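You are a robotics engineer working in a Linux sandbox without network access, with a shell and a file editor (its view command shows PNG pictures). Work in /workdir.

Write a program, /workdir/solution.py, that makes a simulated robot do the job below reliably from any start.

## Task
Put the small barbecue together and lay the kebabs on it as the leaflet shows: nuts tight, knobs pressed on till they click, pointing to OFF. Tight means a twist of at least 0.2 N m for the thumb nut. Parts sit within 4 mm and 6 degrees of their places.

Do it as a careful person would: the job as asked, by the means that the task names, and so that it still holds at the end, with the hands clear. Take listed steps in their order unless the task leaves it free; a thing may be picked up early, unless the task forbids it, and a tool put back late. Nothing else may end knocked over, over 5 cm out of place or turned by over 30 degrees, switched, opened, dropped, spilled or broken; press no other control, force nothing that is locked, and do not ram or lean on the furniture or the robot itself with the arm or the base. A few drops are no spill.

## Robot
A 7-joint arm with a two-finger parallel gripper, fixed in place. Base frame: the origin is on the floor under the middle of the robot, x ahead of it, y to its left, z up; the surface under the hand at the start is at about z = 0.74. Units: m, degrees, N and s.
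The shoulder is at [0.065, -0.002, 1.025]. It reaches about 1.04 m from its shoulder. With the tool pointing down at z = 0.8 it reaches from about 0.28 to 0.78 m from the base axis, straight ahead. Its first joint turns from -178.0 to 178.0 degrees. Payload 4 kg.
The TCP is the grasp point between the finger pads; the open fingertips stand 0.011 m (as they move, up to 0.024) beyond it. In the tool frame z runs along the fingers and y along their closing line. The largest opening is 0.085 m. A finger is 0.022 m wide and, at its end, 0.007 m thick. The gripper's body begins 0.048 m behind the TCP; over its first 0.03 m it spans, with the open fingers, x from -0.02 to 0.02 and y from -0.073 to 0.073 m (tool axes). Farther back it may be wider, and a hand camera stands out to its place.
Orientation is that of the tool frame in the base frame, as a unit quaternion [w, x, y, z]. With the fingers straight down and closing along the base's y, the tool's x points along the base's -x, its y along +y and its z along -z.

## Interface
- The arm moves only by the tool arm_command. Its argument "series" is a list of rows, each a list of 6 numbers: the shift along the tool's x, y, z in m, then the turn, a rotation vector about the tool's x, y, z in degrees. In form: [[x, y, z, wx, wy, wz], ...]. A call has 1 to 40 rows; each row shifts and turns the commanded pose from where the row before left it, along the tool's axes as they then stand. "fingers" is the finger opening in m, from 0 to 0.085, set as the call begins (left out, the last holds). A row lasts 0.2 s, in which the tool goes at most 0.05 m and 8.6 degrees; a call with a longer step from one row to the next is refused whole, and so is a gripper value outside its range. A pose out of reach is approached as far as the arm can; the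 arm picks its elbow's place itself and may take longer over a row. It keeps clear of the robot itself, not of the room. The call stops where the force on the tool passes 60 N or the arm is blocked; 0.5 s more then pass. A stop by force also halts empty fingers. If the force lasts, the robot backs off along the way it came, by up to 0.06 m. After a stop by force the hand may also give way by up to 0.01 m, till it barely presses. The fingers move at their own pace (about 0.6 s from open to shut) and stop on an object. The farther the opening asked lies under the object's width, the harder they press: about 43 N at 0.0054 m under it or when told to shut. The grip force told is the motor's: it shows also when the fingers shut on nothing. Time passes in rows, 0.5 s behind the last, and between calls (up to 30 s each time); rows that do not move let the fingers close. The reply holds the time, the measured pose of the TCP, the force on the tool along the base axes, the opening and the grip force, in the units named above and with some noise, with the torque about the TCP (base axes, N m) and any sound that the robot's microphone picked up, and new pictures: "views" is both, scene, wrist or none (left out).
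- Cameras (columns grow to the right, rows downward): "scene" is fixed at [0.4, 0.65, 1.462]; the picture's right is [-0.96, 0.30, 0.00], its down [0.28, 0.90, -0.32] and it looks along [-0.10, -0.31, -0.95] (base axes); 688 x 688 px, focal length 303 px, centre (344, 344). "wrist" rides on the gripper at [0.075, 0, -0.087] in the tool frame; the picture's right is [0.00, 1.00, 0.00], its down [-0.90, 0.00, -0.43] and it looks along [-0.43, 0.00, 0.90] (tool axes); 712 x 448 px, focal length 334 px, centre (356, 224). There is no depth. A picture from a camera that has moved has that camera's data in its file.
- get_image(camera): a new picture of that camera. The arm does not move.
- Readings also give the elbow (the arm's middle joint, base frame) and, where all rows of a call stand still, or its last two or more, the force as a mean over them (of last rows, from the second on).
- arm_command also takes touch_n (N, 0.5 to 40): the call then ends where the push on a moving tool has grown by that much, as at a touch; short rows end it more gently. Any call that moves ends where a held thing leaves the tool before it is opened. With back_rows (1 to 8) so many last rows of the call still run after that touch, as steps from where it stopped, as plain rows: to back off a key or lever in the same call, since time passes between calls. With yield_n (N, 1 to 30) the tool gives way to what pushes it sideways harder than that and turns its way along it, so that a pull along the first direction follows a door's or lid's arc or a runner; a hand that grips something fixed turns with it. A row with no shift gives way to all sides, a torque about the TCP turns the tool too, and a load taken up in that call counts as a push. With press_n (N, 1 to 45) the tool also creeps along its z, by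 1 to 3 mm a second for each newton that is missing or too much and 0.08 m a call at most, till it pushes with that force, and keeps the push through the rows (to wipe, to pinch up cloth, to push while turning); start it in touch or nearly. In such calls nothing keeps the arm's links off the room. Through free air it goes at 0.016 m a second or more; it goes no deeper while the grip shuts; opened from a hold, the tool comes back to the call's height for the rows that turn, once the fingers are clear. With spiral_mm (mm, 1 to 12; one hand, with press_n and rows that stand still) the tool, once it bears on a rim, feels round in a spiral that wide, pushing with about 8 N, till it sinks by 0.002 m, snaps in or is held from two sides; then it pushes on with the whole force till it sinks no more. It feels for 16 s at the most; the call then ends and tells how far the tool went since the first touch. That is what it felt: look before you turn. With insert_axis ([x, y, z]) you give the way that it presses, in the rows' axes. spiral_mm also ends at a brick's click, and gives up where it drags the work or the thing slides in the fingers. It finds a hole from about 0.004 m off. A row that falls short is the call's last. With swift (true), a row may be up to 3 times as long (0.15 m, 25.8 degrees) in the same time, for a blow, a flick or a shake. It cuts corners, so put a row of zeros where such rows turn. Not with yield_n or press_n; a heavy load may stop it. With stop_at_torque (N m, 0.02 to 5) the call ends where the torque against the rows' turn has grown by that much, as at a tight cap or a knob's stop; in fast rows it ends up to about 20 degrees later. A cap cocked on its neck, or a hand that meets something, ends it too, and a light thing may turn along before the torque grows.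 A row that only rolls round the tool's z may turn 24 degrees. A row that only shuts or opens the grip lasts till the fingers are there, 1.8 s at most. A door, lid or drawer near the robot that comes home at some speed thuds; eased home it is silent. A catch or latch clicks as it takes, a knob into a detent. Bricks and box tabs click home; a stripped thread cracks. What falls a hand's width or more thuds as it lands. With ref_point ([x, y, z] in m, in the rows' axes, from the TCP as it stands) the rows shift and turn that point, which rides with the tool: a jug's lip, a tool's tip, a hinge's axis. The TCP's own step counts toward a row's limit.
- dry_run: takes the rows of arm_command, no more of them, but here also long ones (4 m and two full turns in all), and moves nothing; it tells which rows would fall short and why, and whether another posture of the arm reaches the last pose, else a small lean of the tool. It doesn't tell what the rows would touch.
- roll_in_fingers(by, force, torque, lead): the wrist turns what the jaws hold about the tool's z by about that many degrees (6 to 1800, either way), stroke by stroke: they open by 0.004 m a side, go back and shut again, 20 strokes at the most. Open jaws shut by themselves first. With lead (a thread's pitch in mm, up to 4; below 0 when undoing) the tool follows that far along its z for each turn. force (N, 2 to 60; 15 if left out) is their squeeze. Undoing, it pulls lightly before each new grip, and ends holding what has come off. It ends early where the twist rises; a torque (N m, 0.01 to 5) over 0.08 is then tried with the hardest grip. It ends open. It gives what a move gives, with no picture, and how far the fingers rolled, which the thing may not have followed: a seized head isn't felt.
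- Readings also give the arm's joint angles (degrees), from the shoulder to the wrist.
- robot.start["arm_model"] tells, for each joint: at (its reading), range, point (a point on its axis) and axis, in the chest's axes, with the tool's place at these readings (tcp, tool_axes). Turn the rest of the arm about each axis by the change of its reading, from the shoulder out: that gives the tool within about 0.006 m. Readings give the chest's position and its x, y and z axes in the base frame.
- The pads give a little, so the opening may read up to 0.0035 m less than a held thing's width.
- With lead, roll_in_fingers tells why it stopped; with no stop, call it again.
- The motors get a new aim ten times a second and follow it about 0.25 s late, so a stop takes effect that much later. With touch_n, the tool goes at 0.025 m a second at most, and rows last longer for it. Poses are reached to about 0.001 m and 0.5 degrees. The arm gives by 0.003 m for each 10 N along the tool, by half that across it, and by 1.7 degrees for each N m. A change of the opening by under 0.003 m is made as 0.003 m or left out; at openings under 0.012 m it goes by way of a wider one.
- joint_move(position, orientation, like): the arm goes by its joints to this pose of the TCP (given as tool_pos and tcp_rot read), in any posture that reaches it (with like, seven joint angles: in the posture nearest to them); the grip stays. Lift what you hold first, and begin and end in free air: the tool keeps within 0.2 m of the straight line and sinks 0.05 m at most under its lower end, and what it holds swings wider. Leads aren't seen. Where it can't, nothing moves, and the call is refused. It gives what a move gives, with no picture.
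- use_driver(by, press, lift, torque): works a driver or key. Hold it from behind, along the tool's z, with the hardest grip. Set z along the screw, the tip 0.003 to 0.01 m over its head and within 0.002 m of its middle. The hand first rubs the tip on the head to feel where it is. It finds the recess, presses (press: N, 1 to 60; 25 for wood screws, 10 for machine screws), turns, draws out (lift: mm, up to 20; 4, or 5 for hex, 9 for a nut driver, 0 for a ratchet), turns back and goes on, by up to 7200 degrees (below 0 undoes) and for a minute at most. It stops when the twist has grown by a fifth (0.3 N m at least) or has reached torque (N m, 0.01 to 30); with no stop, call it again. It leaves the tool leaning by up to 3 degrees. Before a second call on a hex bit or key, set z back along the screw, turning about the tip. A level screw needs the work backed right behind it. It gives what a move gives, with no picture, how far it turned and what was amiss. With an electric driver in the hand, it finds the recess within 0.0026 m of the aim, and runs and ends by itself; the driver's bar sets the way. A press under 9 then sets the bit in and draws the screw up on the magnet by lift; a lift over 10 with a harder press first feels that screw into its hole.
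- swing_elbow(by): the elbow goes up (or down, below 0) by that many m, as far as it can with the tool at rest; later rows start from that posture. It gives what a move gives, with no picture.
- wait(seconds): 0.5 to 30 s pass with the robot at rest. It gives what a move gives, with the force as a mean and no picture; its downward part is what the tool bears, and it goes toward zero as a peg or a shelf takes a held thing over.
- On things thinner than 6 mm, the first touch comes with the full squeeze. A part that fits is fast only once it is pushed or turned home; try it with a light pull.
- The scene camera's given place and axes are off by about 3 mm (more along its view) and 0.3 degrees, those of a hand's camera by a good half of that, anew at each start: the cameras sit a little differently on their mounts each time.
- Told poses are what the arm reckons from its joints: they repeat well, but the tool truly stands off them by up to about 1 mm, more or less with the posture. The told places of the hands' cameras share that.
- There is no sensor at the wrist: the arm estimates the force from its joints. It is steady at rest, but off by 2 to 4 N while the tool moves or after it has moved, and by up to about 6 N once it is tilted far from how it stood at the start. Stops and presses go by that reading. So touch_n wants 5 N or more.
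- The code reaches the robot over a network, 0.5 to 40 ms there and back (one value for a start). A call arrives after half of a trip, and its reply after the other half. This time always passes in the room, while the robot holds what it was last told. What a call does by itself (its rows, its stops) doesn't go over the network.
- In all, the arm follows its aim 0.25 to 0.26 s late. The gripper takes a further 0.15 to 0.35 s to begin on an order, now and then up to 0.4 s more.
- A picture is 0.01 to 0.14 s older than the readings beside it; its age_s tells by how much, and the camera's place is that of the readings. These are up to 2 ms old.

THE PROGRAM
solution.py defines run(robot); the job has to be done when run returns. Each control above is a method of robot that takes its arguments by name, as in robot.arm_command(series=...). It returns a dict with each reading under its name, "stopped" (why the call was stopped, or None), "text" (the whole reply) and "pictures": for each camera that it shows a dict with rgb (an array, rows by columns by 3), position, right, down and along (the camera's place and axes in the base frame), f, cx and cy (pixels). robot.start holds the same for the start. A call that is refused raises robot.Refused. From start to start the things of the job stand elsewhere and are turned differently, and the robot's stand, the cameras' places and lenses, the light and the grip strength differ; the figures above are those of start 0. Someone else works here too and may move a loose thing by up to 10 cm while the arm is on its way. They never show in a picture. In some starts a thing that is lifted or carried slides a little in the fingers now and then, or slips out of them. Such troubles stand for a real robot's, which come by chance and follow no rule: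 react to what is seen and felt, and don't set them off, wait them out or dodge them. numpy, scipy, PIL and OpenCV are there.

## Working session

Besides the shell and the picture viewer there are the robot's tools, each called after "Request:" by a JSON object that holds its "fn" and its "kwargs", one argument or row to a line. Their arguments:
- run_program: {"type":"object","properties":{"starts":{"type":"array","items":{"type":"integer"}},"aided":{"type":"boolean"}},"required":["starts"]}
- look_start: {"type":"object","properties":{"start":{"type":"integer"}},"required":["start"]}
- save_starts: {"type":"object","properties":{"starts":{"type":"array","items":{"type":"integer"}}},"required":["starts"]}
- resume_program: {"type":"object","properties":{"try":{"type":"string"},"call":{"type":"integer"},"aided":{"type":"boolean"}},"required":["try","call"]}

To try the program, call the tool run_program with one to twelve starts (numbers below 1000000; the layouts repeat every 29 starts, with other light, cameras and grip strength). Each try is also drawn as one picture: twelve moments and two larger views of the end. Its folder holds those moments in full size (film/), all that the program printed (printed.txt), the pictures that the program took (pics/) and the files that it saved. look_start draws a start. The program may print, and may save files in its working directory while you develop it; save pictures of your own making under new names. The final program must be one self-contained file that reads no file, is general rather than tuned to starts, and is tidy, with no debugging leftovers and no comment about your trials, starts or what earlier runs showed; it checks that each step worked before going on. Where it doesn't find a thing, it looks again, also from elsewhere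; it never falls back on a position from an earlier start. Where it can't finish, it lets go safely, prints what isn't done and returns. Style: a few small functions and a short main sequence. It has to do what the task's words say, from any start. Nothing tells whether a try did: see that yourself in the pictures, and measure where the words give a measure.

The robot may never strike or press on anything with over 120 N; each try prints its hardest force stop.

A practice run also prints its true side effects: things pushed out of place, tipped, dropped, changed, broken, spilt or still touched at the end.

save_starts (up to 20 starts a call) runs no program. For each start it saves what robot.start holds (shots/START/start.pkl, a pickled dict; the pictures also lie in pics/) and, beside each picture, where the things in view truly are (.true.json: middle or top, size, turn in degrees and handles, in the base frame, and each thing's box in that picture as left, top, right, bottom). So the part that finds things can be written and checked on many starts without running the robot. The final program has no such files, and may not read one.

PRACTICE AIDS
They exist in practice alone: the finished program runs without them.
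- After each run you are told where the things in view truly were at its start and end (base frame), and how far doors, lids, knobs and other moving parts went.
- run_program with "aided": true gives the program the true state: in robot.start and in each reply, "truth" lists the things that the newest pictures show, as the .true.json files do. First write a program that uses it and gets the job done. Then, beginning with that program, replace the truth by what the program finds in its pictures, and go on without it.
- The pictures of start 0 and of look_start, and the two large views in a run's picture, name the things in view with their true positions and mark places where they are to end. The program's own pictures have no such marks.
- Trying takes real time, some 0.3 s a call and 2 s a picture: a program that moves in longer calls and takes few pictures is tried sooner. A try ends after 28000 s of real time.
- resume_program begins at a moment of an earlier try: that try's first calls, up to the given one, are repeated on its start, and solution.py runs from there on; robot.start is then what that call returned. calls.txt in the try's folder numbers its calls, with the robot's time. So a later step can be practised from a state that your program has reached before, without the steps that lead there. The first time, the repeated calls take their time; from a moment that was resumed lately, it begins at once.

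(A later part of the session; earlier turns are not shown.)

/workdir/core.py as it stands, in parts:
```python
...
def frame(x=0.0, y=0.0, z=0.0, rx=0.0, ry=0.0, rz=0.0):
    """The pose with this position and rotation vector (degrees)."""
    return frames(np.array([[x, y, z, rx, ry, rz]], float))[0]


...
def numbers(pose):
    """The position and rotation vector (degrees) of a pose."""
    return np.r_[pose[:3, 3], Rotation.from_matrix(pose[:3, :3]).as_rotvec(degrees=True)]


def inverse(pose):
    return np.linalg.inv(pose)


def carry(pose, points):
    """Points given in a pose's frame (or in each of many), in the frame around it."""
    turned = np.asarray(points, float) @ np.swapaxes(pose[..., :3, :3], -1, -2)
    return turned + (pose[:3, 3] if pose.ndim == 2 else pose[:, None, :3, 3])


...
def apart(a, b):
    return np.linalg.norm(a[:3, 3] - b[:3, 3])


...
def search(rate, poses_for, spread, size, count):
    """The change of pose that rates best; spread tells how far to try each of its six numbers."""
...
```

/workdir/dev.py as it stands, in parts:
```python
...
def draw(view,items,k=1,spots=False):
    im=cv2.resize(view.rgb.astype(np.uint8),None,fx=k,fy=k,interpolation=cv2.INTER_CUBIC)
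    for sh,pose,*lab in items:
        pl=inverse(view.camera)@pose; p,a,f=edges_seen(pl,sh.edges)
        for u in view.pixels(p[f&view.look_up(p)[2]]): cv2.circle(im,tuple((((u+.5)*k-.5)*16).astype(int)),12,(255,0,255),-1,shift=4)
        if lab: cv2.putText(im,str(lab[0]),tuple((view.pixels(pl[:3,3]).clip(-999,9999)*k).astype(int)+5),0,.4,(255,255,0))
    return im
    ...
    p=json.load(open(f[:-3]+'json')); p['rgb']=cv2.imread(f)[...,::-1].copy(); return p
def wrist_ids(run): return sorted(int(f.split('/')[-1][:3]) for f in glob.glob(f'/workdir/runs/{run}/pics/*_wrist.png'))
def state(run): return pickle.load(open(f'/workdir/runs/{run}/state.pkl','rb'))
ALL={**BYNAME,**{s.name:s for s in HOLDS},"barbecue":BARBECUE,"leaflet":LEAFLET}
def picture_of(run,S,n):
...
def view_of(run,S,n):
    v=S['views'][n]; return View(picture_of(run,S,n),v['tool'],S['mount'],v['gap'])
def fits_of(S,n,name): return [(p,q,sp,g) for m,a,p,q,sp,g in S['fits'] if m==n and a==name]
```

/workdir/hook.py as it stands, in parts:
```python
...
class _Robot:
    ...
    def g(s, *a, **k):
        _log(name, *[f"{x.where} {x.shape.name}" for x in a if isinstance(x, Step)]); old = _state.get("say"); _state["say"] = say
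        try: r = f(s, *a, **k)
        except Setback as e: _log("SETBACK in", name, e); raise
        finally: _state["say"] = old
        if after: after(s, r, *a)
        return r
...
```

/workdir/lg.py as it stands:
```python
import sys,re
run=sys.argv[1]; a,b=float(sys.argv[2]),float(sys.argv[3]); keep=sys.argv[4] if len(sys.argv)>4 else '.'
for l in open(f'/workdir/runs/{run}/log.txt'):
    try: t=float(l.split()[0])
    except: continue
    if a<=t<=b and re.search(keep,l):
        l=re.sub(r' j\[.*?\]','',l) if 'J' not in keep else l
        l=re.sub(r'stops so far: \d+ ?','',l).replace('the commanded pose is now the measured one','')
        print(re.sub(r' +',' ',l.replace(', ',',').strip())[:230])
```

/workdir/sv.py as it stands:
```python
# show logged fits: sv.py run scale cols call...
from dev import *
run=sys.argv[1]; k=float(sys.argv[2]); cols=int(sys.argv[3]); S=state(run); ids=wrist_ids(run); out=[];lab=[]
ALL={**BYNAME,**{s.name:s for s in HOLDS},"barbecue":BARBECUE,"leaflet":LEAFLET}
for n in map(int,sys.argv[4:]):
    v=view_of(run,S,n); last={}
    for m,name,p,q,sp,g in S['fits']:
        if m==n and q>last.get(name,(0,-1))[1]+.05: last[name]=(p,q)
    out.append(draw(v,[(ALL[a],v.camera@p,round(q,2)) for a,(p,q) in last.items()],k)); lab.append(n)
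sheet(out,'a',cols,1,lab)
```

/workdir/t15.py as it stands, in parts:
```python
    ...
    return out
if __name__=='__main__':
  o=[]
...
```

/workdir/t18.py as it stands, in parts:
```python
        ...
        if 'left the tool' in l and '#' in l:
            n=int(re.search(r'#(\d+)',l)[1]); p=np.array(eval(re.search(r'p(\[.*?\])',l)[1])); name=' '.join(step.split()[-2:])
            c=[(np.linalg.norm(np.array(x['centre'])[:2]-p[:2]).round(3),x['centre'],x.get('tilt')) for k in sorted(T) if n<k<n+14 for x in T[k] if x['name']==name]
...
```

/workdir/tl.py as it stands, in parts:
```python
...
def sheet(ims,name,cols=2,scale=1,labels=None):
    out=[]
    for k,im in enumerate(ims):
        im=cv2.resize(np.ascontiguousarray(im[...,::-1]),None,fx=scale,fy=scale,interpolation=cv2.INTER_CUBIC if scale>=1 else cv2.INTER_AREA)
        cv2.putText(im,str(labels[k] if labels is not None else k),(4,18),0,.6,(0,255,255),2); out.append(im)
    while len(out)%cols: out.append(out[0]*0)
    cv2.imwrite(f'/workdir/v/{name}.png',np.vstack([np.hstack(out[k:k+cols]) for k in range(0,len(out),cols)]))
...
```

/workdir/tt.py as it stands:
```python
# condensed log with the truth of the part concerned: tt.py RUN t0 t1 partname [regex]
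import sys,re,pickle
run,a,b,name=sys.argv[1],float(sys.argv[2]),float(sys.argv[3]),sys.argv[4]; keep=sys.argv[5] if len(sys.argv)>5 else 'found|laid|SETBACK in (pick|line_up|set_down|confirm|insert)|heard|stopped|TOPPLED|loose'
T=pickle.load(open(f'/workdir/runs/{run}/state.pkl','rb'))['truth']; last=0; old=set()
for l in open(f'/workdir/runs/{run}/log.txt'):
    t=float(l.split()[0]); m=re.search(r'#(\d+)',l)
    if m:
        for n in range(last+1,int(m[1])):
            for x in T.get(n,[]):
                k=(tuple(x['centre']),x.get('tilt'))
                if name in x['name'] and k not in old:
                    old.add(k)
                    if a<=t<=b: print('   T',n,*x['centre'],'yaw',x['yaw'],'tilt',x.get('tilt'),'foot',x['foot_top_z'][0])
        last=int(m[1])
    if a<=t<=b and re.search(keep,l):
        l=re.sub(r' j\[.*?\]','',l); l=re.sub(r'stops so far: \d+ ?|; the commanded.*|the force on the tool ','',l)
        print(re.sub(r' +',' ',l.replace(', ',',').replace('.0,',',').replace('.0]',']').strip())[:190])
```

Request:
{"fn": "run_program", "kwargs": {
  "starts": [116,117,118,119,120,121],
  "aided": true
}}

```text
start 116: the simulator could not run this start; take another

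start 117: the program ran to its end; ended at 6196 s after 2476 calls; force stops 0; side effects: none; picture: runs/019_start117/film.png
truly, at the start (base frame, m): burner tube middle [0.175, 0.489, 0.75], turned -65.0 degrees; flame cover middle [0.346, 0.625, 0.754], turned -55.0 degrees; burner tube middle [0.26, 0.437, 0.75], turned -21.0 degrees; flame cover middle [0.412, 0.548, 0.754], turned -79.0 degrees; skewer rail middle [0.17, 0.639, 0.755], turned 37.0 degrees; skewer rail middle [0.168, 0.571, 0.755], turned 37.0 degrees; lamb kebab middle [0.675, -0.099, 0.756], turned -79.0 degrees; lamb kebab middle [0.654, 0.003, 0.756], turned -79.0 degrees; chicken kebab middle [0.685, -0.15, 0.756], turned -79.0 degrees; chicken kebab middle [0.664, -0.048, 0.756], turned -79.0 degrees; gas knob middle [0.543, 0.097, 0.75], turned -177.0 degrees; gas knob middle [0.343, 0.111, 0.75], turned -163.0 degrees; thumb nut middle [0.212, 0.323, 0.748], turned -157.0 degrees; thumb nut middle [0.646, 0.161, 0.748], turned 7.0 degrees; thumb nut middle [0.442, 0.059, 0.748], turned 156.0 degrees
truly, at the end (base frame, m): burner tube middle [0.211, 0.468, 0.75], turned -77.0 degrees; flame cover middle [0.502, 0.258, 0.768], turned 48.0 degrees; burner tube middle [0.419, 0.349, 0.776], turned -55.0 degrees; flame cover middle [0.49, 0.248, 0.804], turned -55.0 degrees; skewer rail middle [0.531, 0.354, 0.84], turned 125.0 degrees; skewer rail middle [0.597, 0.351, 0.755], turned 120.0 degrees; lamb kebab middle [0.415, 0.302, 0.833], turned -55.0 degrees; lamb kebab middle [0.385, 0.343, 0.833], turned -54.0 degrees; chicken kebab middle [0.685, -0.15, 0.756], turned -79.0 degrees; chicken kebab middle [0.664, -0.048, 0.756], turned -79.0 degrees; gas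 knob middle [0.307, 0.271, 0.793], turned -53.0 degrees; gas knob middle [0.379, 0.17, 0.793], turned -54.0 degrees; thumb nut middle [0.611, 0.241, 0.843], turned -128.0 degrees; thumb nut middle [0.452, 0.466, 0.843], turned 146.0 degrees; thumb nut middle [0.642, 0.165, 0.748], turned -9.0 degrees
burner tube, right: it is no longer where it was
burner tube, right: it is no longer where it was
burner tube, right: it is no longer where it was
burner tube, right: the arm does not reach there
burner tube, right: it is no longer where it was
burner tube, right: it is no longer where it was
burner tube, right: it is no longer where it was
burner tube, right: it is no longer where it was
DEAD 1273.1 right burner tube the right burner tube could not be fitted
flame cover, left: no grip suits its seat
flame cover, left: no grip suits its seat
flame cover, left: no grip suits its seat
flame cover, left: no grip suits its seat
flame cover, left: no grip suits its seat
flame cover, left: no grip suits its seat
flame cover, left: stopped in row 3: the held thing left the tool; the commanded pose is now the measured one
flame cover, left: no grip suits its seat
DEAD 4887.1 left flame cover the left flame cover could not be fitted
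skewer rail, back: stopped in row 4: the held thing left the tool; the commanded pose is now the measured one
DEAD 5236.5 front skewer rail no skewer rail is found that the hand can take
thumb nut, back left: it slipped out of the jaws
gas knob, right: it has slid too far in the jaws
lamb kebab, inner left: it sits askew
lamb kebab, inner left: it sits askew
lamb kebab, inner left: it sits askew
lamb kebab, inner left: it sits askew
lamb kebab, inner left: it sits askew
lamb kebab, inner left: it sits askew
lamb kebab, inner left: it sits askew
lamb kebab, inner left: it sits askew
DEAD 6194.7 inner left lamb kebab the inner left lamb kebab could not be fitted
sim 6196.2 real 11783 cpu 3366 MB 319

start 118: the simulator could not run this start; take another

start 119: the program ran to its end; ended at 3212 s after 1376 calls; force stops 0; side effects: none; picture: runs/019_start119/film.png
truly, at the start (base frame, m): burner tube middle [0.057, 0.541, 0.75], turned -35.0 degrees; flame cover middle [0.208, 0.68, 0.754], turned -42.0 degrees; burner tube middle [0.095, 0.506, 0.75], turned -46.0 degrees; flame cover middle [0.344, 0.687, 0.754], turned 128.0 degrees; skewer rail middle [0.081, 0.693, 0.755], turned -122.0 degrees; skewer rail middle [-0.019, 0.796, 0.755], turned 44.0 degrees; lamb kebab middle [0.663, 0.088, 0.756], turned -60.0 degrees; lamb kebab middle [0.611, 0.177, 0.756], turned -60.0 degrees; chicken kebab middle [0.69, 0.043, 0.756], turned -60.0 degrees; chicken kebab middle [0.637, 0.132, 0.756], turned -60.0 degrees; gas knob middle [0.379, 0.168, 0.75], turned 174.0 degrees; gas knob middle [0.291, 0.2, 0.75], turned -151.0 degrees; thumb nut middle [0.171, 0.317, 0.748], turned 178.0 degrees; thumb nut middle [0.133, 0.421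, 0.748], turned -127.0 degrees; thumb nut middle [0.6, 0.402, 0.748], turned -148.0 degrees; thumb nut middle [0.481, 0.214, 0.748], turned -141.0 degrees
truly, at the end (base frame, m): burner tube middle [0.669, -0.12, 0.75], turned -127.0 degrees; flame cover middle [0.387, 0.394, 0.787], turned -146.0 degrees; burner tube middle [0.419, 0.359, 0.776], turned 135.0 degrees; flame cover middle [0.333, 0.447, 0.804], turned 134.0 degrees; skewer rail middle [0.497, 0.555, 0.753], turned -45.0 degrees; skewer rail middle [0.443, 0.469, 0.84], turned 134.0 degrees; lamb kebab middle [0.263, 0.452, 0.834], turned -36.0 degrees; lamb kebab middle [0.302, 0.433, 0.833], turned -45.0 degrees; chicken kebab middle [0.69, 0.043, 0.756], turned -60.0 degrees; chicken kebab middle [0.637, 0.132, 0.756], turned -60.0 degrees; gas knob middle [0.235, 0.352, 0.793], turned -46.0 degrees; gas knob middle [0.342, 0.366, 0.766], turned -102.0 degrees; thumb nut middle [0.171, 0.317, 0.748], turned 178.0 degrees; thumb nut middle [0.345, 0.526, 0.771], turned 163.0 degrees; thumb nut middle [0.54, 0.37, 0.843], turned 166.0 degrees; thumb nut middle [0.347, 0.568, 0.843], turned -33.0 degrees
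burner tube, left: the arm does not reach there
burner tube, left: it is no longer where it was
burner tube, left: it is no longer where it was
burner tube, left: it slipped out of the jaws
burner tube, left: it is no longer where it was
burner tube, left: stopped in row 3: the held thing left the tool; the commanded pose is now the measured one
burner tube, left: it is no longer where it was
burner tube, left: it is no longer where it was
DEAD 1278.7 left burner tube the left burner tube could not be fitted
burner tube, right: the jaws did not get it
flame cover, right: it is no longer where it was
flame cover, right: it is no longer where it was
flame cover, right: it is no longer where it was
flame cover, right: it is no longer where it was
flame cover, right: it is no longer where it was
DEAD 1934.5 right flame cover no flame cover is found that the hand can take
DEAD 2434.7 front skewer rail no skewer rail is found that the hand can take
gas knob, right: it is no longer where it was
DEAD 2854.3 right gas knob no gas knob is found that the hand can take
lamb kebab, outer left: it sits askew
DEAD 3078.6 outer left lamb kebab no lamb kebab is found that the hand can take
DEAD 3210.6 inner left lamb kebab no lamb kebab is found that the hand can take
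sim 3211.7 real 4270 cpu 712 MB 493

start 120: the program did not end by itself; ended at 7092 s after 2405 calls; force stops 0; side effects: sg cover1 is still touched; picture: runs/019_start120/film.png
truly, at the start (base frame, m): burner tube middle [0.48, 0.269, 0.75], turned -93.0 degrees; flame cover middle [0.669, 0.28, 0.754], turned -90.0 degrees; burner tube middle [0.551, 0.512, 0.75], turned -63.0 degrees; flame cover middle [0.599, 0.191, 0.754], turned 104.0 degrees; skewer rail middle [0.541, 0.426, 0.755], turned 0.0 degrees; skewer rail middle [0.681, 0.344, 0.755], turned -3.0 degrees; lamb kebab middle [0.574, -0.492, 0.756], turned -103.0 degrees; lamb kebab middle [0.598, -0.39, 0.756], turned -103.0 degrees; chicken kebab middle [0.562, -0.542, 0.756], turned -103.0 degrees; chicken kebab middle [0.586, -0.441, 0.756], turned -103.0 degrees; gas knob middle [0.39, -0.072, 0.75], turned -12.0 degrees; gas knob middle [0.587, -0.271, 0.75], turned -148.0 degrees; thumb nut middle [0.368, 0.082, 0.748], turned -61.0 degrees; thumb nut middle [0.365, 0.197, 0.748], turned 109.0 degrees; thumb nut middle [0.378, -0.265, 0.748], turned -46.0 degrees; thumb nut middle [0.74, -0.016, 0.748], turned -53.0 degrees
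truly, at the end (base frame, m): burner tube middle [0.58, -0.1, 0.776], turned 87.0 degrees; flame cover middle [0.588, 0.06, 0.794], turned -96.0 degrees; burner tube middle [0.59, 0.031, 0.766], turned -161.0 degrees; flame cover middle [0.6, 0.201, 0.774], turned 90.0 degrees; skewer rail middle [0.541, 0.426, 0.755], turned 0.0 degrees; skewer rail middle [0.681, 0.344, 0.755], turned -3.0 degrees; lamb kebab middle [0.574, -0.492, 0.756], turned -103.0 degrees; lamb kebab middle [0.598, -0.39, 0.756], turned -103.0 degrees; chicken kebab middle [0.562, -0.542, 0.756], turned -103.0 degrees; chicken kebab middle [0.586, -0.441, 0.756], turned -103.0 degrees; gas knob middle [0.39, -0.072, 0.75], turned -12.0 degrees; gas knob middle [0.587, -0.271, 0.75], turned -148.0 degrees; thumb nut middle [0.368, 0.082, 0.748], turned -61.0 degrees; thumb nut middle [0.365, 0.197, 0.748], turned 109.0 degrees; thumb nut middle [0.378, -0.265, 0.748], turned -46.0 degrees; thumb nut middle [0.74, -0.016, 0.748], turned -53.0 degrees
burner tube, right: it is no longer where it was
burner tube, right: it is no longer where it was
flame cover, left: it is no longer where it was
flame cover, left: it is no longer where it was
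flame cover, left: it is no longer where it was
flame cover, left: no grip suits its seat
flame cover, left: no grip suits its seat
flame cover, left: no grip suits its seat
flame cover, left: no grip suits its seat
flame cover, left: no grip suits its seat
DEAD 3865.7 left flame cover the left flame cover could not be fitted
flame cover, right: no grip suits its seat
flame cover, right: no grip suits its seat
flame cover, right: no grip suits its seat
flame cover, right: no grip suits its seat
flame cover, right: no grip suits its seat
flame cover, right: no grip suits its seat

start 121: the program ran to its end; ended at 1897 s after 859 calls; force stops 0; side effects: none; picture: runs/019_start121/film.png
truly, at the start (base frame, m): burner tube middle [0.173, 0.545, 0.75], turned -71.0 degrees; flame cover middle [0.357, 0.652, 0.754], turned -62.0 degrees; burner tube middle [0.216, 0.478, 0.75], turned -56.0 degrees; flame cover middle [0.397, 0.584, 0.754], turned -64.0 degrees; skewer rail middle [0.222, 0.82, 0.755], turned 46.0 degrees; skewer rail middle [0.304, 0.703, 0.755], turned 24.0 degrees; lamb kebab middle [0.698, -0.054, 0.756], turned -58.0 degrees; lamb kebab middle [0.643, 0.035, 0.756], turned -58.0 degrees; chicken kebab middle [0.725, -0.098, 0.756], turned -58.0 degrees; chicken kebab middle [0.67, -0.009, 0.756], turned -58.0 degrees; gas knob middle [0.401, 0.104, 0.75], turned 156.0 degrees; gas knob middle [0.571, 0.092, 0.75], turned -48.0 degrees; thumb nut middle [0.232, 0.392, 0.748], turned 83.0 degrees; thumb nut middle [0.262, 0.31, 0.748], turned -85.0 degrees; thumb nut middle [0.616, 0.198, 0.748], turned -121.0 degrees; thumb nut middle [0.665, 0.302, 0.748], turned -118.0 degrees
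truly, at the end (base frame, m): flame cover middle [0.478, 0.313, 0.787], turned 143.0 degrees; burner tube middle [0.504, 0.275, 0.776], turned 120.0 degrees; flame cover middle [0.441, 0.384, 0.804], turned -60.0 degrees; skewer rail middle [0.509, 0.244, 0.812], turned 79.0 degrees; skewer rail middle [0.553, 0.377, 0.84], turned 120.0 degrees; lamb kebab middle [0.406, 0.378, 0.833], turned -60.0 degrees; lamb kebab middle [0.643, 0.035, 0.756], turned -58.0 degrees; chicken kebab middle [0.725, -0.098, 0.756], turned -58.0 degrees; chicken kebab middle [0.67, -0.009, 0.756], turned -58.0 degrees; gas knob middle [0.431, 0.298, 0.772], turned -88.0 degrees; thumb nut middle [0.482, 0.495, 0.843], turned 94.0 degrees; thumb nut middle [0.622, 0.257, 0.843], turned -113.0 degrees; thumb nut middle [0.665, 0.302, 0.748], turned -118.0 degrees; kebab tray middle [0.684, -0.031, 0.746], turned -58.0 degrees
drop: stopped in row 5: the held thing left the tool; the commanded pose is now the measured one
burner tube, right: it is no longer where it was
flame cover, right: it is no longer where it was
DEAD 926.5 right flame cover no flame cover is found that the hand can take
skewer rail, front: the jaws did not get it
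DEAD 1312.4 front skewer rail no skewer rail is found that the hand can take
gas knob, left: stopped in row 3: the arm was blocked (hand on something outside); the commanded pose is now the measured one
gas knob, right: the jaws did not get it
DEAD 1741.5 right gas knob no gas knob is found that the hand can take
DEAD 1895.8 inner left lamb kebab no lamb kebab is found that the hand can take
sim 1897.1 real 2679 cpu 437 MB 410
```

```bash
cd /workdir; ls runs | tail -6; nproc; free -g | head -2; python3 tt.py 019_start117 90 620 "burner" 'found|laid|SETBACK in (pick|line_up|set_down|confirm|insert)|heard|DROPPED' | grep -v "tilt 0 foot 0.[89]" | cut -c1-140 | head -50
```

```text
019_start116
019_start117
019_start118
019_start119
019_start120
019_start121
2
               total        used        free      shared  buff/cache   available
Mem:               3           0           3           0           0           3
90.7 DROPPED burner tube 37
   T 44 0.374 0.375 0.803 yaw -136.0 tilt 90 foot 0.756
146.8 found burner tube [260.1,436.5,740,0,0,68.9] grasp [20,0,26.4,-0,0,0] 0.8
152.3 found burner tube [260.1,436.5,740,0,0,68.9] grasp [20,0,26.4,-0,0,0] 0.8
   T 73 0.261 0.436 0.77 yaw -21.0 tilt 0 foot 0.76
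   T 76 0.42 0.351 0.872 yaw -55.0 tilt 3 foot 0.858
   T 78 0.421 0.352 0.841 yaw -55.0 tilt 4 foot 0.827
   T 80 0.421 0.351 0.843 yaw -55.0 tilt 4 foot 0.828
   T 82 0.422 0.351 0.841 yaw -55.0 tilt 4 foot 0.826
174.2 SETBACK in insert it does not go into its seat
   T 84 0.424 0.353 0.805 yaw -55.0 tilt 22 foot 0.767
   T 88 0.422 0.352 0.874 yaw -54.0 tilt 2 foot 0.863
   T 90 0.422 0.352 0.843 yaw -54.0 tilt 2 foot 0.831
   T 92 0.423 0.352 0.844 yaw -55.0 tilt 2 foot 0.833
183.3 SETBACK in insert it does not go into its seat
   T 94 0.423 0.353 0.833 yaw -55.0 tilt 3 foot 0.819
   T 99 0.419 0.35 0.842 yaw -55.0 tilt 1 foot 0.832
   T 101 0.419 0.349 0.776 yaw -55.0 tilt 0 foot 0.766
199.1 found burner tube rolled [372.9,369.9,787.9,-4.1,22.6,46.6] grasp [0,0,26.4,-0,0,0] 0.0
200.9 found burner tube rolled [374.4,376.2,798.9,-10.5,27.7,43.1] grasp [-20,0,26.4,-0,0,0] 0.8
257.9 laid burner tube rolled [690,230,740,0,0,100] [0,0,0,0,0,0]
257.9 found burner tube rolled [690,230,740,0,0,100] grasp [55,4.4,30.2,70,22.1,157.2] 16.4
267.8 found burner tube rolled [689.3,228.8,740,0,0,100.1] grasp [81,4.7,31.3,61.9,22.7,161.3] 16.3
   T 125 0.69 0.228 0.75 yaw 25.0 tilt 90 foot 0.74
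300.0 laid burner tube on end [720,140,740,0,0,-80] [0,0,0,0,0,0]
300.0 found burner tube on end [720,140,740,0,0,-80] grasp [-16,-0,104.2,-64.5,-0,168] 5.5
311.1 found burner tube on end [720,140,740,0,0,-80] grasp [-16,-0,104.2,-64.5,-0,168] 5.5
   T 145 0.719 0.14 0.819 yaw 84.0 tilt 90 foot 0.74
352.3 laid burner tube [210,470,740,0,0,20] [0,0,0,0,0,0]
   T 165 0.211 0.468 0.75 yaw -77.0 tilt 90 foot 0.74
371.5 found burner tube rolled [210.6,468.1,740,0,0,20.2] grasp [-11,0,26.2,-0,42,0] 6.3
375.8 found burner tube rolled [210.9,468.8,740,0,0,20] grasp [-11,0,26.2,-0,42,0] 6.3
379.8 SETBACK in pick it is no longer where it was
```

```bash
cd /workdir && ls runs/019_start116 runs/019_start118 runs/019_start120; dmesg 2>/dev/null | tail -3; python3 lg.py 019_start117 352 440 'examine|loose|found|SETB|fit' | cut -c1-150 | awk '!/fit/ || $NF>0.7' | head -30; python3 sv.py 019_start117 .62 3 $(python3 - <<'E'
from dev import *
S=state('019_start117'); print(*[n for n in sorted(S['views']) if 103<n<185 and S['views'][n]['tool'] is not None][:12])
E
)
```

```text
runs/019_start116:
log.txt
pics
printed.txt
solution.py
state.pkl

runs/019_start118:
log.txt
pics
printed.txt
solution.py
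state.pkl

runs/019_start120:
calls.txt
film
film.png
log.txt
pics
printed.txt
solution.py
state.pkl
352.3 examine
359.6 fit 165 burner tube [6.3,1.1,0.0,0.0,0.0,0.2] 1.0
371.5 fit 165 burner tube [0.0,-0.0,0.0,0.0,0.0,-0.0] 1.0
371.5 fit 169 burner tube [0.4,0.9,0.0,0.0,0.0,-0.0] 0.95
371.5 fit 172 burner tube [-0.2,-0.3,0.0,0.0,0.0,-0.2] 0.98
371.5 loose [('burner tube rolled',[210.6,468.1,740.0,0.0,0.0,20.2])]
371.5 found burner tube rolled [210.6,468.1,740.0,0.0,0.0,20.2] grasp [-11.0,0.0,26.2,-0.0,42.0,0.0] 6.3
375.8 found burner tube rolled [210.9,468.8,740.0,0.0,0.0,20.0] grasp [-11.0,0.0,26.2,-0.0,42.0,0.0] 6.3
379.8 SETBACK in pick it is no longer where it was
392.3 examine
396.4 fit 186 burner tube [-5.2,5.0,-11.1,1.5,-2.5,-0.7] 0.99
396.4 fit 186 burner tube [-6.4,4.1,-7.5,1.0,12.7,-1.1] 0.98
396.4 fit 186 burner tube [-2.5,6.2,-16.4,1.0,-16.6,0.1] 1.0
396.4 fit 186 burner tube [-2.2,3.7,2.3,4.9,2.5,0.4] 0.75
396.4 fit 186 burner tube [1.1,12.0,-28.1,0.3,-4.6,-1.5] 0.98
396.4 fit 186 burner tube [-2.9,10.0,-23.2,-0.9,9.8,-1.9] 0.95
396.4 fit 186 burner tube [5.6,-0.9,-6.9,-15.2,-17.4,-2.6] 0.72
396.4 fit 186 burner tube [-4.9,-5.9,0.5,-1.5,3.1,0.4] 0.82
396.4 fit 186 burner tube [-16.1,-6.8,-8.7,0.5,-10.2,-2.1] 0.74
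396.4 fit 186 burner tube [1.9,-3.3,-5.8,-2.7,-0.1,-0.4] 0.84
396.4 fit 186 burner tube [1.0,-1.8,-3.1,-1.4,7.1,2.8] 0.85
396.4 fit 186 burner tube [4.4,-4.1,-9.2,1.3,-8.4,-2.8] 0.87
396.4 fit 186 burner tube [8.8,2.8,-20.3,-4.8,2.1,-5.2] 0.82
396.4 fit 186 burner tube [4.2,-11.4,-28.1,-3.0,2.3,-1.8] 0.79
396.4 fit 186 burner tube [-5.7,-10.1,-26.1,5.8,2.1,2.7] 0.82
396.4 fit 186 burner tube [6.5,-2.9,-8.5,5.3,3.1,-6.2] 0.78
405.0 fit 189 burner tube [1.8,-1.3,0.5,3.3,3.4,2.3] 0.85
405.0 fit 189 burner tube [-2.6,3.2,-7.0,-4.2,3.4,-0.4] 0.73
405.0 fit 189 burner tube [-1.5,4.6,-12.3,-3.9,9.2,-2.6] 0.75
405.0 fit 189 burner tube [-2.4,4.0,-8.4,0.5,-4.8,2.5] 0.88Traceback (most recent call last):
  File "/workdir/sv.py", line 6, in <module>
    v=view_of(run,S,n); last={}
  File "/workdir/dev.py", line 28, in view_of
    v=S['views'][n]; return View(picture_of(run,S,n),v['tool'],S['mount'],v['gap'])
                                 ~~~~~~~~~~^^^^^^^^^
  File "/workdir/dev.py", line 26, in picture_of
    return pic(run,ids[ns.index(n)])
  File "/workdir/dev.py", line 19, in pic
    f=glob.glob(f'/workdir/runs/{run}/pics/{n:03d}_{kind}.png')[0]
      ~~~~~~~~~~~~~~~~~~~~~~~~~~~~~~~~~~~~~~~~~~~~~~~~~~~~~~~~~^^^
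IndexError: list index out of range
```

View /workdir/v/a.png

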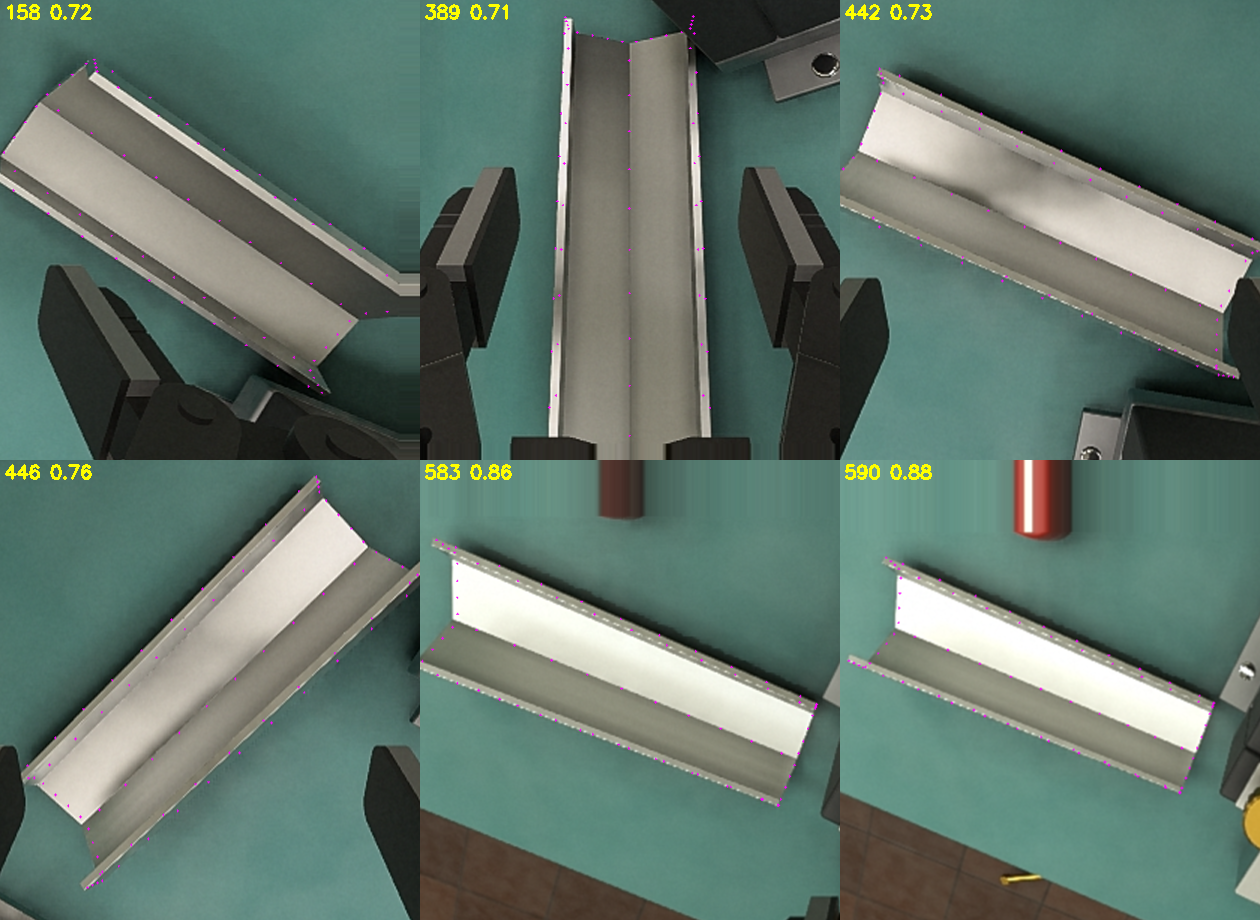

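```bash
cd /workdir && rm v/a.png; for r in runs/019*; do echo $r $(ls $r/pics | wc -l) $(ls $r/pics | sed -n '1p;5p;9p;$p') $(tail -1 $r/log.txt | cut -c1-60); done; ls runs/019_start117/pics | grep png | sort -n | sed -n '1,4p;95,100p' | xargs; df -h . | tail -1; cat runs/019_start116/printed.txt runs/019_start118/printed.txt | uniq -c | cut -c1-120; python3 lg.py 019_start117 375 392 | cut -c1-150
```

```text
runs/019_start116 680 000_scene.json 003_scene.json 012_wrist.json 992_wrist.png 3296.7 SETBACK in set_down no free spot to set it down
runs/019_start117 1138 000_scene.json 002_scene.json 011_wrist.json 991_wrist.png 6196.2 #2476 arm_ 5 {} p[0.3477, 0.2535, 1.07] F[2.0, 2.7
runs/019_start118 580 000_scene.json 003_scene.json 012_wrist.json 929_wrist.png 2833.2 lay_down
runs/019_start119 744 000_scene.json 003_scene.json 013_wrist.json 997_wrist.png 3211.7 #1374 arm_ 2 {} p[0.583, -0.0942, 1.0705] F[0.3, 2
runs/019_start120 878 000_scene.json 004_scene.json 009_wrist.json 997_wrist.png 7092.4 set_down right flame cover
runs/019_start121 512 000_scene.json 004_scene.json 013_wrist.json 920_wrist.png 1897.1 #858 arm_ 2 {} p[0.552, -0.2021, 1.0697] F[0.6, -1
000_scene.png 000_wrist.png 002_scene.png 007_wrist.png 338_wrist.png 343_wrist.png 347_wrist.png 351_wrist.png 355_wrist.png 359_wrist.png
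/dev/vda        252G  2.9G   79G   4% /
      3 burner tube, left: it is no longer where it was
      1 burner tube, left: the jaws did not get it
      1 burner tube, left: it is no longer where it was
      1 burner tube, left: it sits askew
      5 flame cover, right: it is no longer where it was
      1 flame cover, right: no free way for the hand
      2 flame cover, right: it is no longer where it was
      1 DEAD 3197.8 right flame cover the right flame cover could not be fitted
      1 skewer rail, back: it has slid too far in the jaws
      7 skewer rail, back: no free spot to set it down
      1 DEAD 3296.7 back skewer rail the back skewer rail could not be fitted
      8 flame cover, right: it is no longer where it was
      1 DEAD 2138.5 right flame cover the right flame cover could not be fitted
      1 drop: stopped in row 7: the held thing left the tool; the commanded pose is now the measured one
      1 skewer rail, front: stopped in row 4: the held thing left the tool; the commanded pose is now the measured one
      1 DEAD 2700.2 back left thumb nut no thumb nut is found that the hand can take
375.8 #173 arm_ 16 {} p[0.2003,0.4644,0.9066] F[3.2,4.4,-1.1] g0.0853/0.1
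375.8 find right burner tube
375.8 found burner tube rolled [210.9,468.8,740.0,0.0,0.0,20.0] grasp [-11.0,0.0,26.2,-0.0,42.0,0.0] 6.3
378.3 #175 arm_ 5 {'fingers': 0.03} p[0.2003,0.4644,0.9066] F[3.2,4.5,-0.9] g0.0302/0.1
379.8 #176 arm_ 5 {} p[0.1999,0.4649,0.8112] F[2.8,2.3,0.1] g0.0302/0.2
379.8 SETBACK in pick it is no longer where it was
379.8 recover right burner tube
381.8 #178 arm_ 5 {'fingers': 0.0302} p[0.1999,0.4649,0.8114] F[2.8,2.2,0.2] g0.0302/0.0
383.8 #179 arm_ 7 {} p[0.2001,0.4648,0.8917] F[2.8,3.1,-0.9] g0.0302/0.1
386.1 #180 arm_ 5 {'fingers': 0.085} p[0.2003,0.4648,0.8913] F[2.7,3.1,-0.5] g0.0853/0.1
386.1 pick right burner tube
386.1 find right burner tube
390.9 #182 arm_ 19 {} p[0.2175,0.4788,0.9652] F[0.1,-0.6,-1.2] g0.0853/0.0
```

```bash
cd /workdir && sed -i "s/int(f.split('\/')\[-1\]\[:3\])/int(f.split('\/')[-1].split('_')[0])/" dev.py && cat > t19.py <<'E'
# close views that ended in "no longer where it was"
from dev import *
import re
out=[];lab=[]
for run in sys.argv[1:]:
    S=state(run); seen=set(); n=0
    for l in open(f'runs/{run}/log.txt'):
        m=re.search(r'#(\d+)',l)
        if m: n=int(m[1])+1
        m=re.search(r'found (.*?) (\[.*?\])',l)
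        if m: name,p=m[1],eval(m[2])
        if 'SETBACK in pick it is no longer' in l and n in S['views']:
            key=(name,p[2]>745)
            if key in seen: continue
            seen.add(key); v=view_of(run,S,n); g=frame(*np.array(p)*[.001,.001,.001,1,1,1])
            F=[(v.camera@a,q) for a,q,sp,gg in fits_of(S,n,name) if apart(v.camera@gg,g)<.002]
            x=min((x for x in S['truth'].get(n,[]) if x['name'] in name),key=lambda x:np.linalg.norm(x['centre']-g[:3,3]),default={})
            print(run[-3:],n,name,np.round(p).astype(int).tolist(),[((numbers(a)*[1e3,1e3,1e3,1,1,1]).round().astype(int).tolist(),round(q,2)) for a,q in F][-1:],x.get('centre'),x.get('tilt'))
            out.append(draw(v,[(ALL[name],F[-1][0] if F else g)],.45)); lab.append(f'{run[-3:]} {n}')
sheet(out,'a',4,1,lab)
E
python3 t19.py $(ls runs | grep 019)
```

```text
116 97 burner tube rolled [348, 467, 796, 12, -6, 128] [([346, 465, 776, 9, -6, 127], np.float64(0.89))] [0.354, 0.452, 0.766] 0
116 115 burner tube [218, 519, 761, -16, -17, 49] [([215, 522, 752, -21, -18, 51], np.float64(0.68))] [0.207, 0.519, 0.75] 0
116 125 burner tube [206, 518, 740, 0, 0, 51] [([198, 518, 760, -47, -6, 55], np.float64(0.83))] [0.158, 0.484, 0.75] 0
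116 417 flame cover overturned [441, 413, 852, 16, -10, -124] [([440, 411, 865, 5, 24, -120], np.float64(0.46))] [0.486, 0.355, 0.789] 143
116 436 flame cover [357, 445, 827, -9, -6, 57] [([352, 446, 791, 0, 1, 57], np.float64(1.0))] [0.353, 0.447, 0.804] 0
117 177 burner tube rolled [211, 469, 740, 0, 0, 20] [([211, 469, 740, 0, 0, 20], np.float64(0.32))] [0.211, 0.468, 0.75] 90
117 335 burner tube rolled [191, 471, 826, 7, 31, 15] [([212, 461, 812, -8, 43, 18], np.float64(0.52))] [0.211, 0.468, 0.75] 90
118 194 flame cover overturned [426, 356, 834, -32, -28, -134] [([433, 350, 821, -40, 23, -136], np.float64(0.65))] [0.424, 0.326, 0.804] 0
118 583 flame cover [667, -34, 836, 4, 9, 47] [([676, -12, 832, -16, -25, 47], np.float64(0.7))] [0.541, 0.183, 0.768] 153
119 115 burner tube [96, 507, 740, 0, 0, 45] [([96, 507, 740, 0, 0, 44], np.float64(0.0))] [0.095, 0.506, 0.75] 0
119 125 burner tube rolled [91, 504, 773, -11, 40, 40] [([86, 499, 746, -5, 34, 42], np.float64(0.85))] [0.095, 0.506, 0.75] 0
119 535 burner tube [455, 61, 771, 12, -12, 115] [([447, 58, 759, 10, -5, 119], np.float64(0.94))] [0.45, 0.051, 0.75] 0
119 643 flame cover overturned [395, 383, 856, 17, -1, -50] [([386, 403, 851, 10, -2, -58], np.float64(0.72))] [0.387, 0.394, 0.787] 166
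119 721 flame cover [306, 465, 848, 17, 0, 45] [([312, 458, 850, 63, 22, 42], np.float64(0.27))] [0.333, 0.448, 0.804] 0
119 1097 gas knob [235, 354, 802, 0, 0, 45] [([238, 353, 802, 0, 0, 45], np.float64(0.0))] [0.235, 0.352, 0.793] 0
120 106 burner tube rolled [607, 19, 834, -33, 4, 174] [([598, 24, 809, -54, 8, 169], np.float64(0.65))] [0.585, 0.023, 0.783] 5
120 273 flame cover overturned [580, 78, 839, -32, -12, 171] [([571, 85, 829, -32, 56, 152], np.float64(0.42))] [0.588, 0.065, 0.804] 55
120 448 flame cover [592, 176, 768, -6, -4, 13] [([599, 191, 740, 1, 0, 14], np.float64(0.0))] [0.599, 0.191, 0.754] 0
121 102 burner tube rolled [187, 522, 740, 0, 0, 28] [([188, 526, 740, 0, 0, 28], np.float64(0.0))] [0.204, 0.474, 0.75] 90
121 313 flame cover [354, 294, 871, -31, -68, 103] [([350, 289, 884, 13, -6, 124], np.float64(0.05))] [0.441, 0.383, 0.804] 0
```

View /workdir/v/a.png

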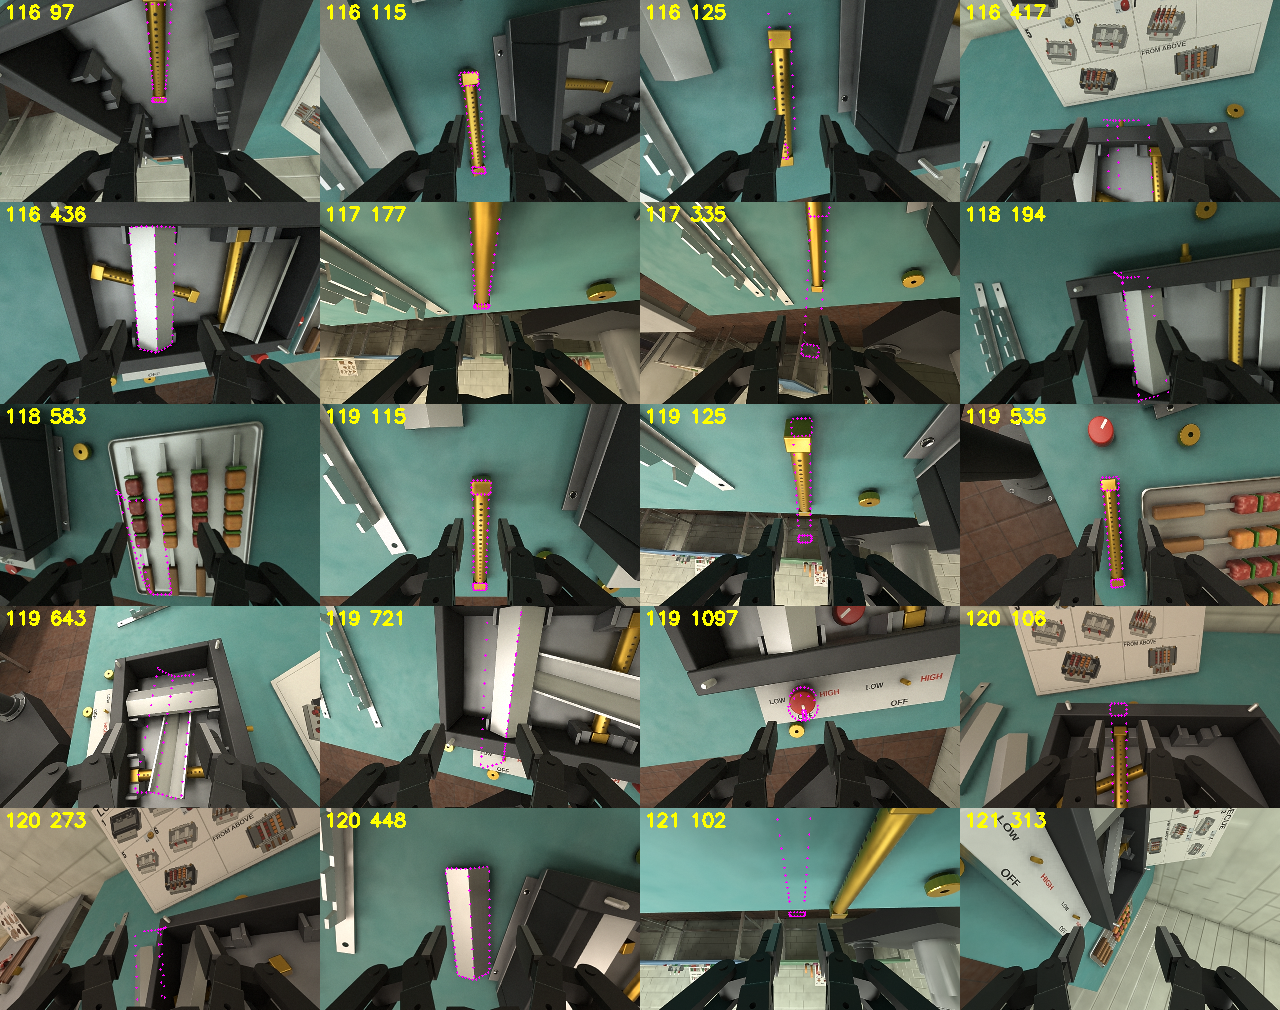

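```bash
cd /workdir && cat > t20.py <<'E'
from dev import *
import re
def drops():
  for f in sorted(glob.glob('runs/019*/log.txt')):
    run=f.split('/')[1]; S=state(run); n=0
    for l in open(f):
        m=re.search(r'#(\d+)',l)
        if m: n=int(m[1]); p=np.array(eval(re.search(r' p(\[.*?\])',l)[1]))
        m=re.search(r'DROPPED (\w+ \w+)',l)
        if m:
            old=[np.array(x['centre']) for k,T in S['truth'].items() if k<n for x in T if x['name']==m[1]]
            c=[(k,x) for k in sorted(S['truth']) if n<k<n+150 for x in S['truth'][k] if x['name']==m[1] and min(np.linalg.norm(o-x['centre']) for o in old)>.003]
            if c:
                x=c[0][1]; ks=[k for k,y in c if np.linalg.norm(np.subtract(y['centre'],x['centre']))<.002 and S['views'].get(k,{}).get('tool') is not None]
                yield run,S,n,p,x,ks
if __name__=='__main__':
  for run,S,n,p,x,ks in sorted(drops(),key=lambda d:d[4]['name']):
    print(x['name'],run[-3:],n,(carry(inverse(S['barbecue']),x['centre'])*1e3).round(),'tilt',x['tilt'],'off',round(1e3*np.linalg.norm((p-x['centre'])[:2])),len(ks))
E
python3 t20.py
```

```text
burner tube 116 42 [ 6. 63. 27.] tilt 0 off 41 48
burner tube 117 40 [-23. 108.  63.] tilt 90 off 4 26
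burner tube 118 65 [38. 68. 64.] tilt 29 off 65 6
burner tube 119 46 [ 9. 89. 27.] tilt 90 off 42 28
burner tube 120 38 [-37.  45.  64.] tilt 88 off 14 9
flame cover 116 326 [  -3. -100.   50.] tilt 143 off 48 54
flame cover 117 1714 [ 14. -61.  28.] tilt 153 off 58 42
flame cover 118 147 [   2. -124.   29.] tilt 153 off 14 56
flame cover 119 587 [  7. -16.  47.] tilt 152 off 33 6
flame cover 120 247 [  1. 104.  65.] tilt 55 off 16 56
flame cover 121 234 [ -1. -26.  46.] tilt 164 off 48 51
gas knob 117 1985 [-93.  94.  95.] tilt 0 off 2 4
gas knob 119 1085 [-51.  -3.  27.] tilt 0 off 38 44
gas knob 121 674 [-51.  -7.  33.] tilt 90 off 9 47
lamb kebab 117 2115 [-32.   4.  98.] tilt 9 off 88 38
lamb kebab 119 1202 [-49. 115.  95.] tilt 8 off 85 48
skewer rail 117 1758 [145. -41.  15.] tilt 0 off 6 42
skewer rail 119 821 [192.  24.  14.] tilt 83 off 82 45
skewer rail 121 433 [ -22. -100.   79.] tilt 99 off 46 4
thumb nut 117 1907 [248. 320.   8.] tilt 0 off 207 36
thumb nut 118 689 [-49.  84.  30.] tilt 90 off 125 48
thumb nut 119 987 [ 62. 110.  32.] tilt 126 off 21 42
thumb nut 121 555 [ 50. 154.  94.] tilt 0 off 0 4
```

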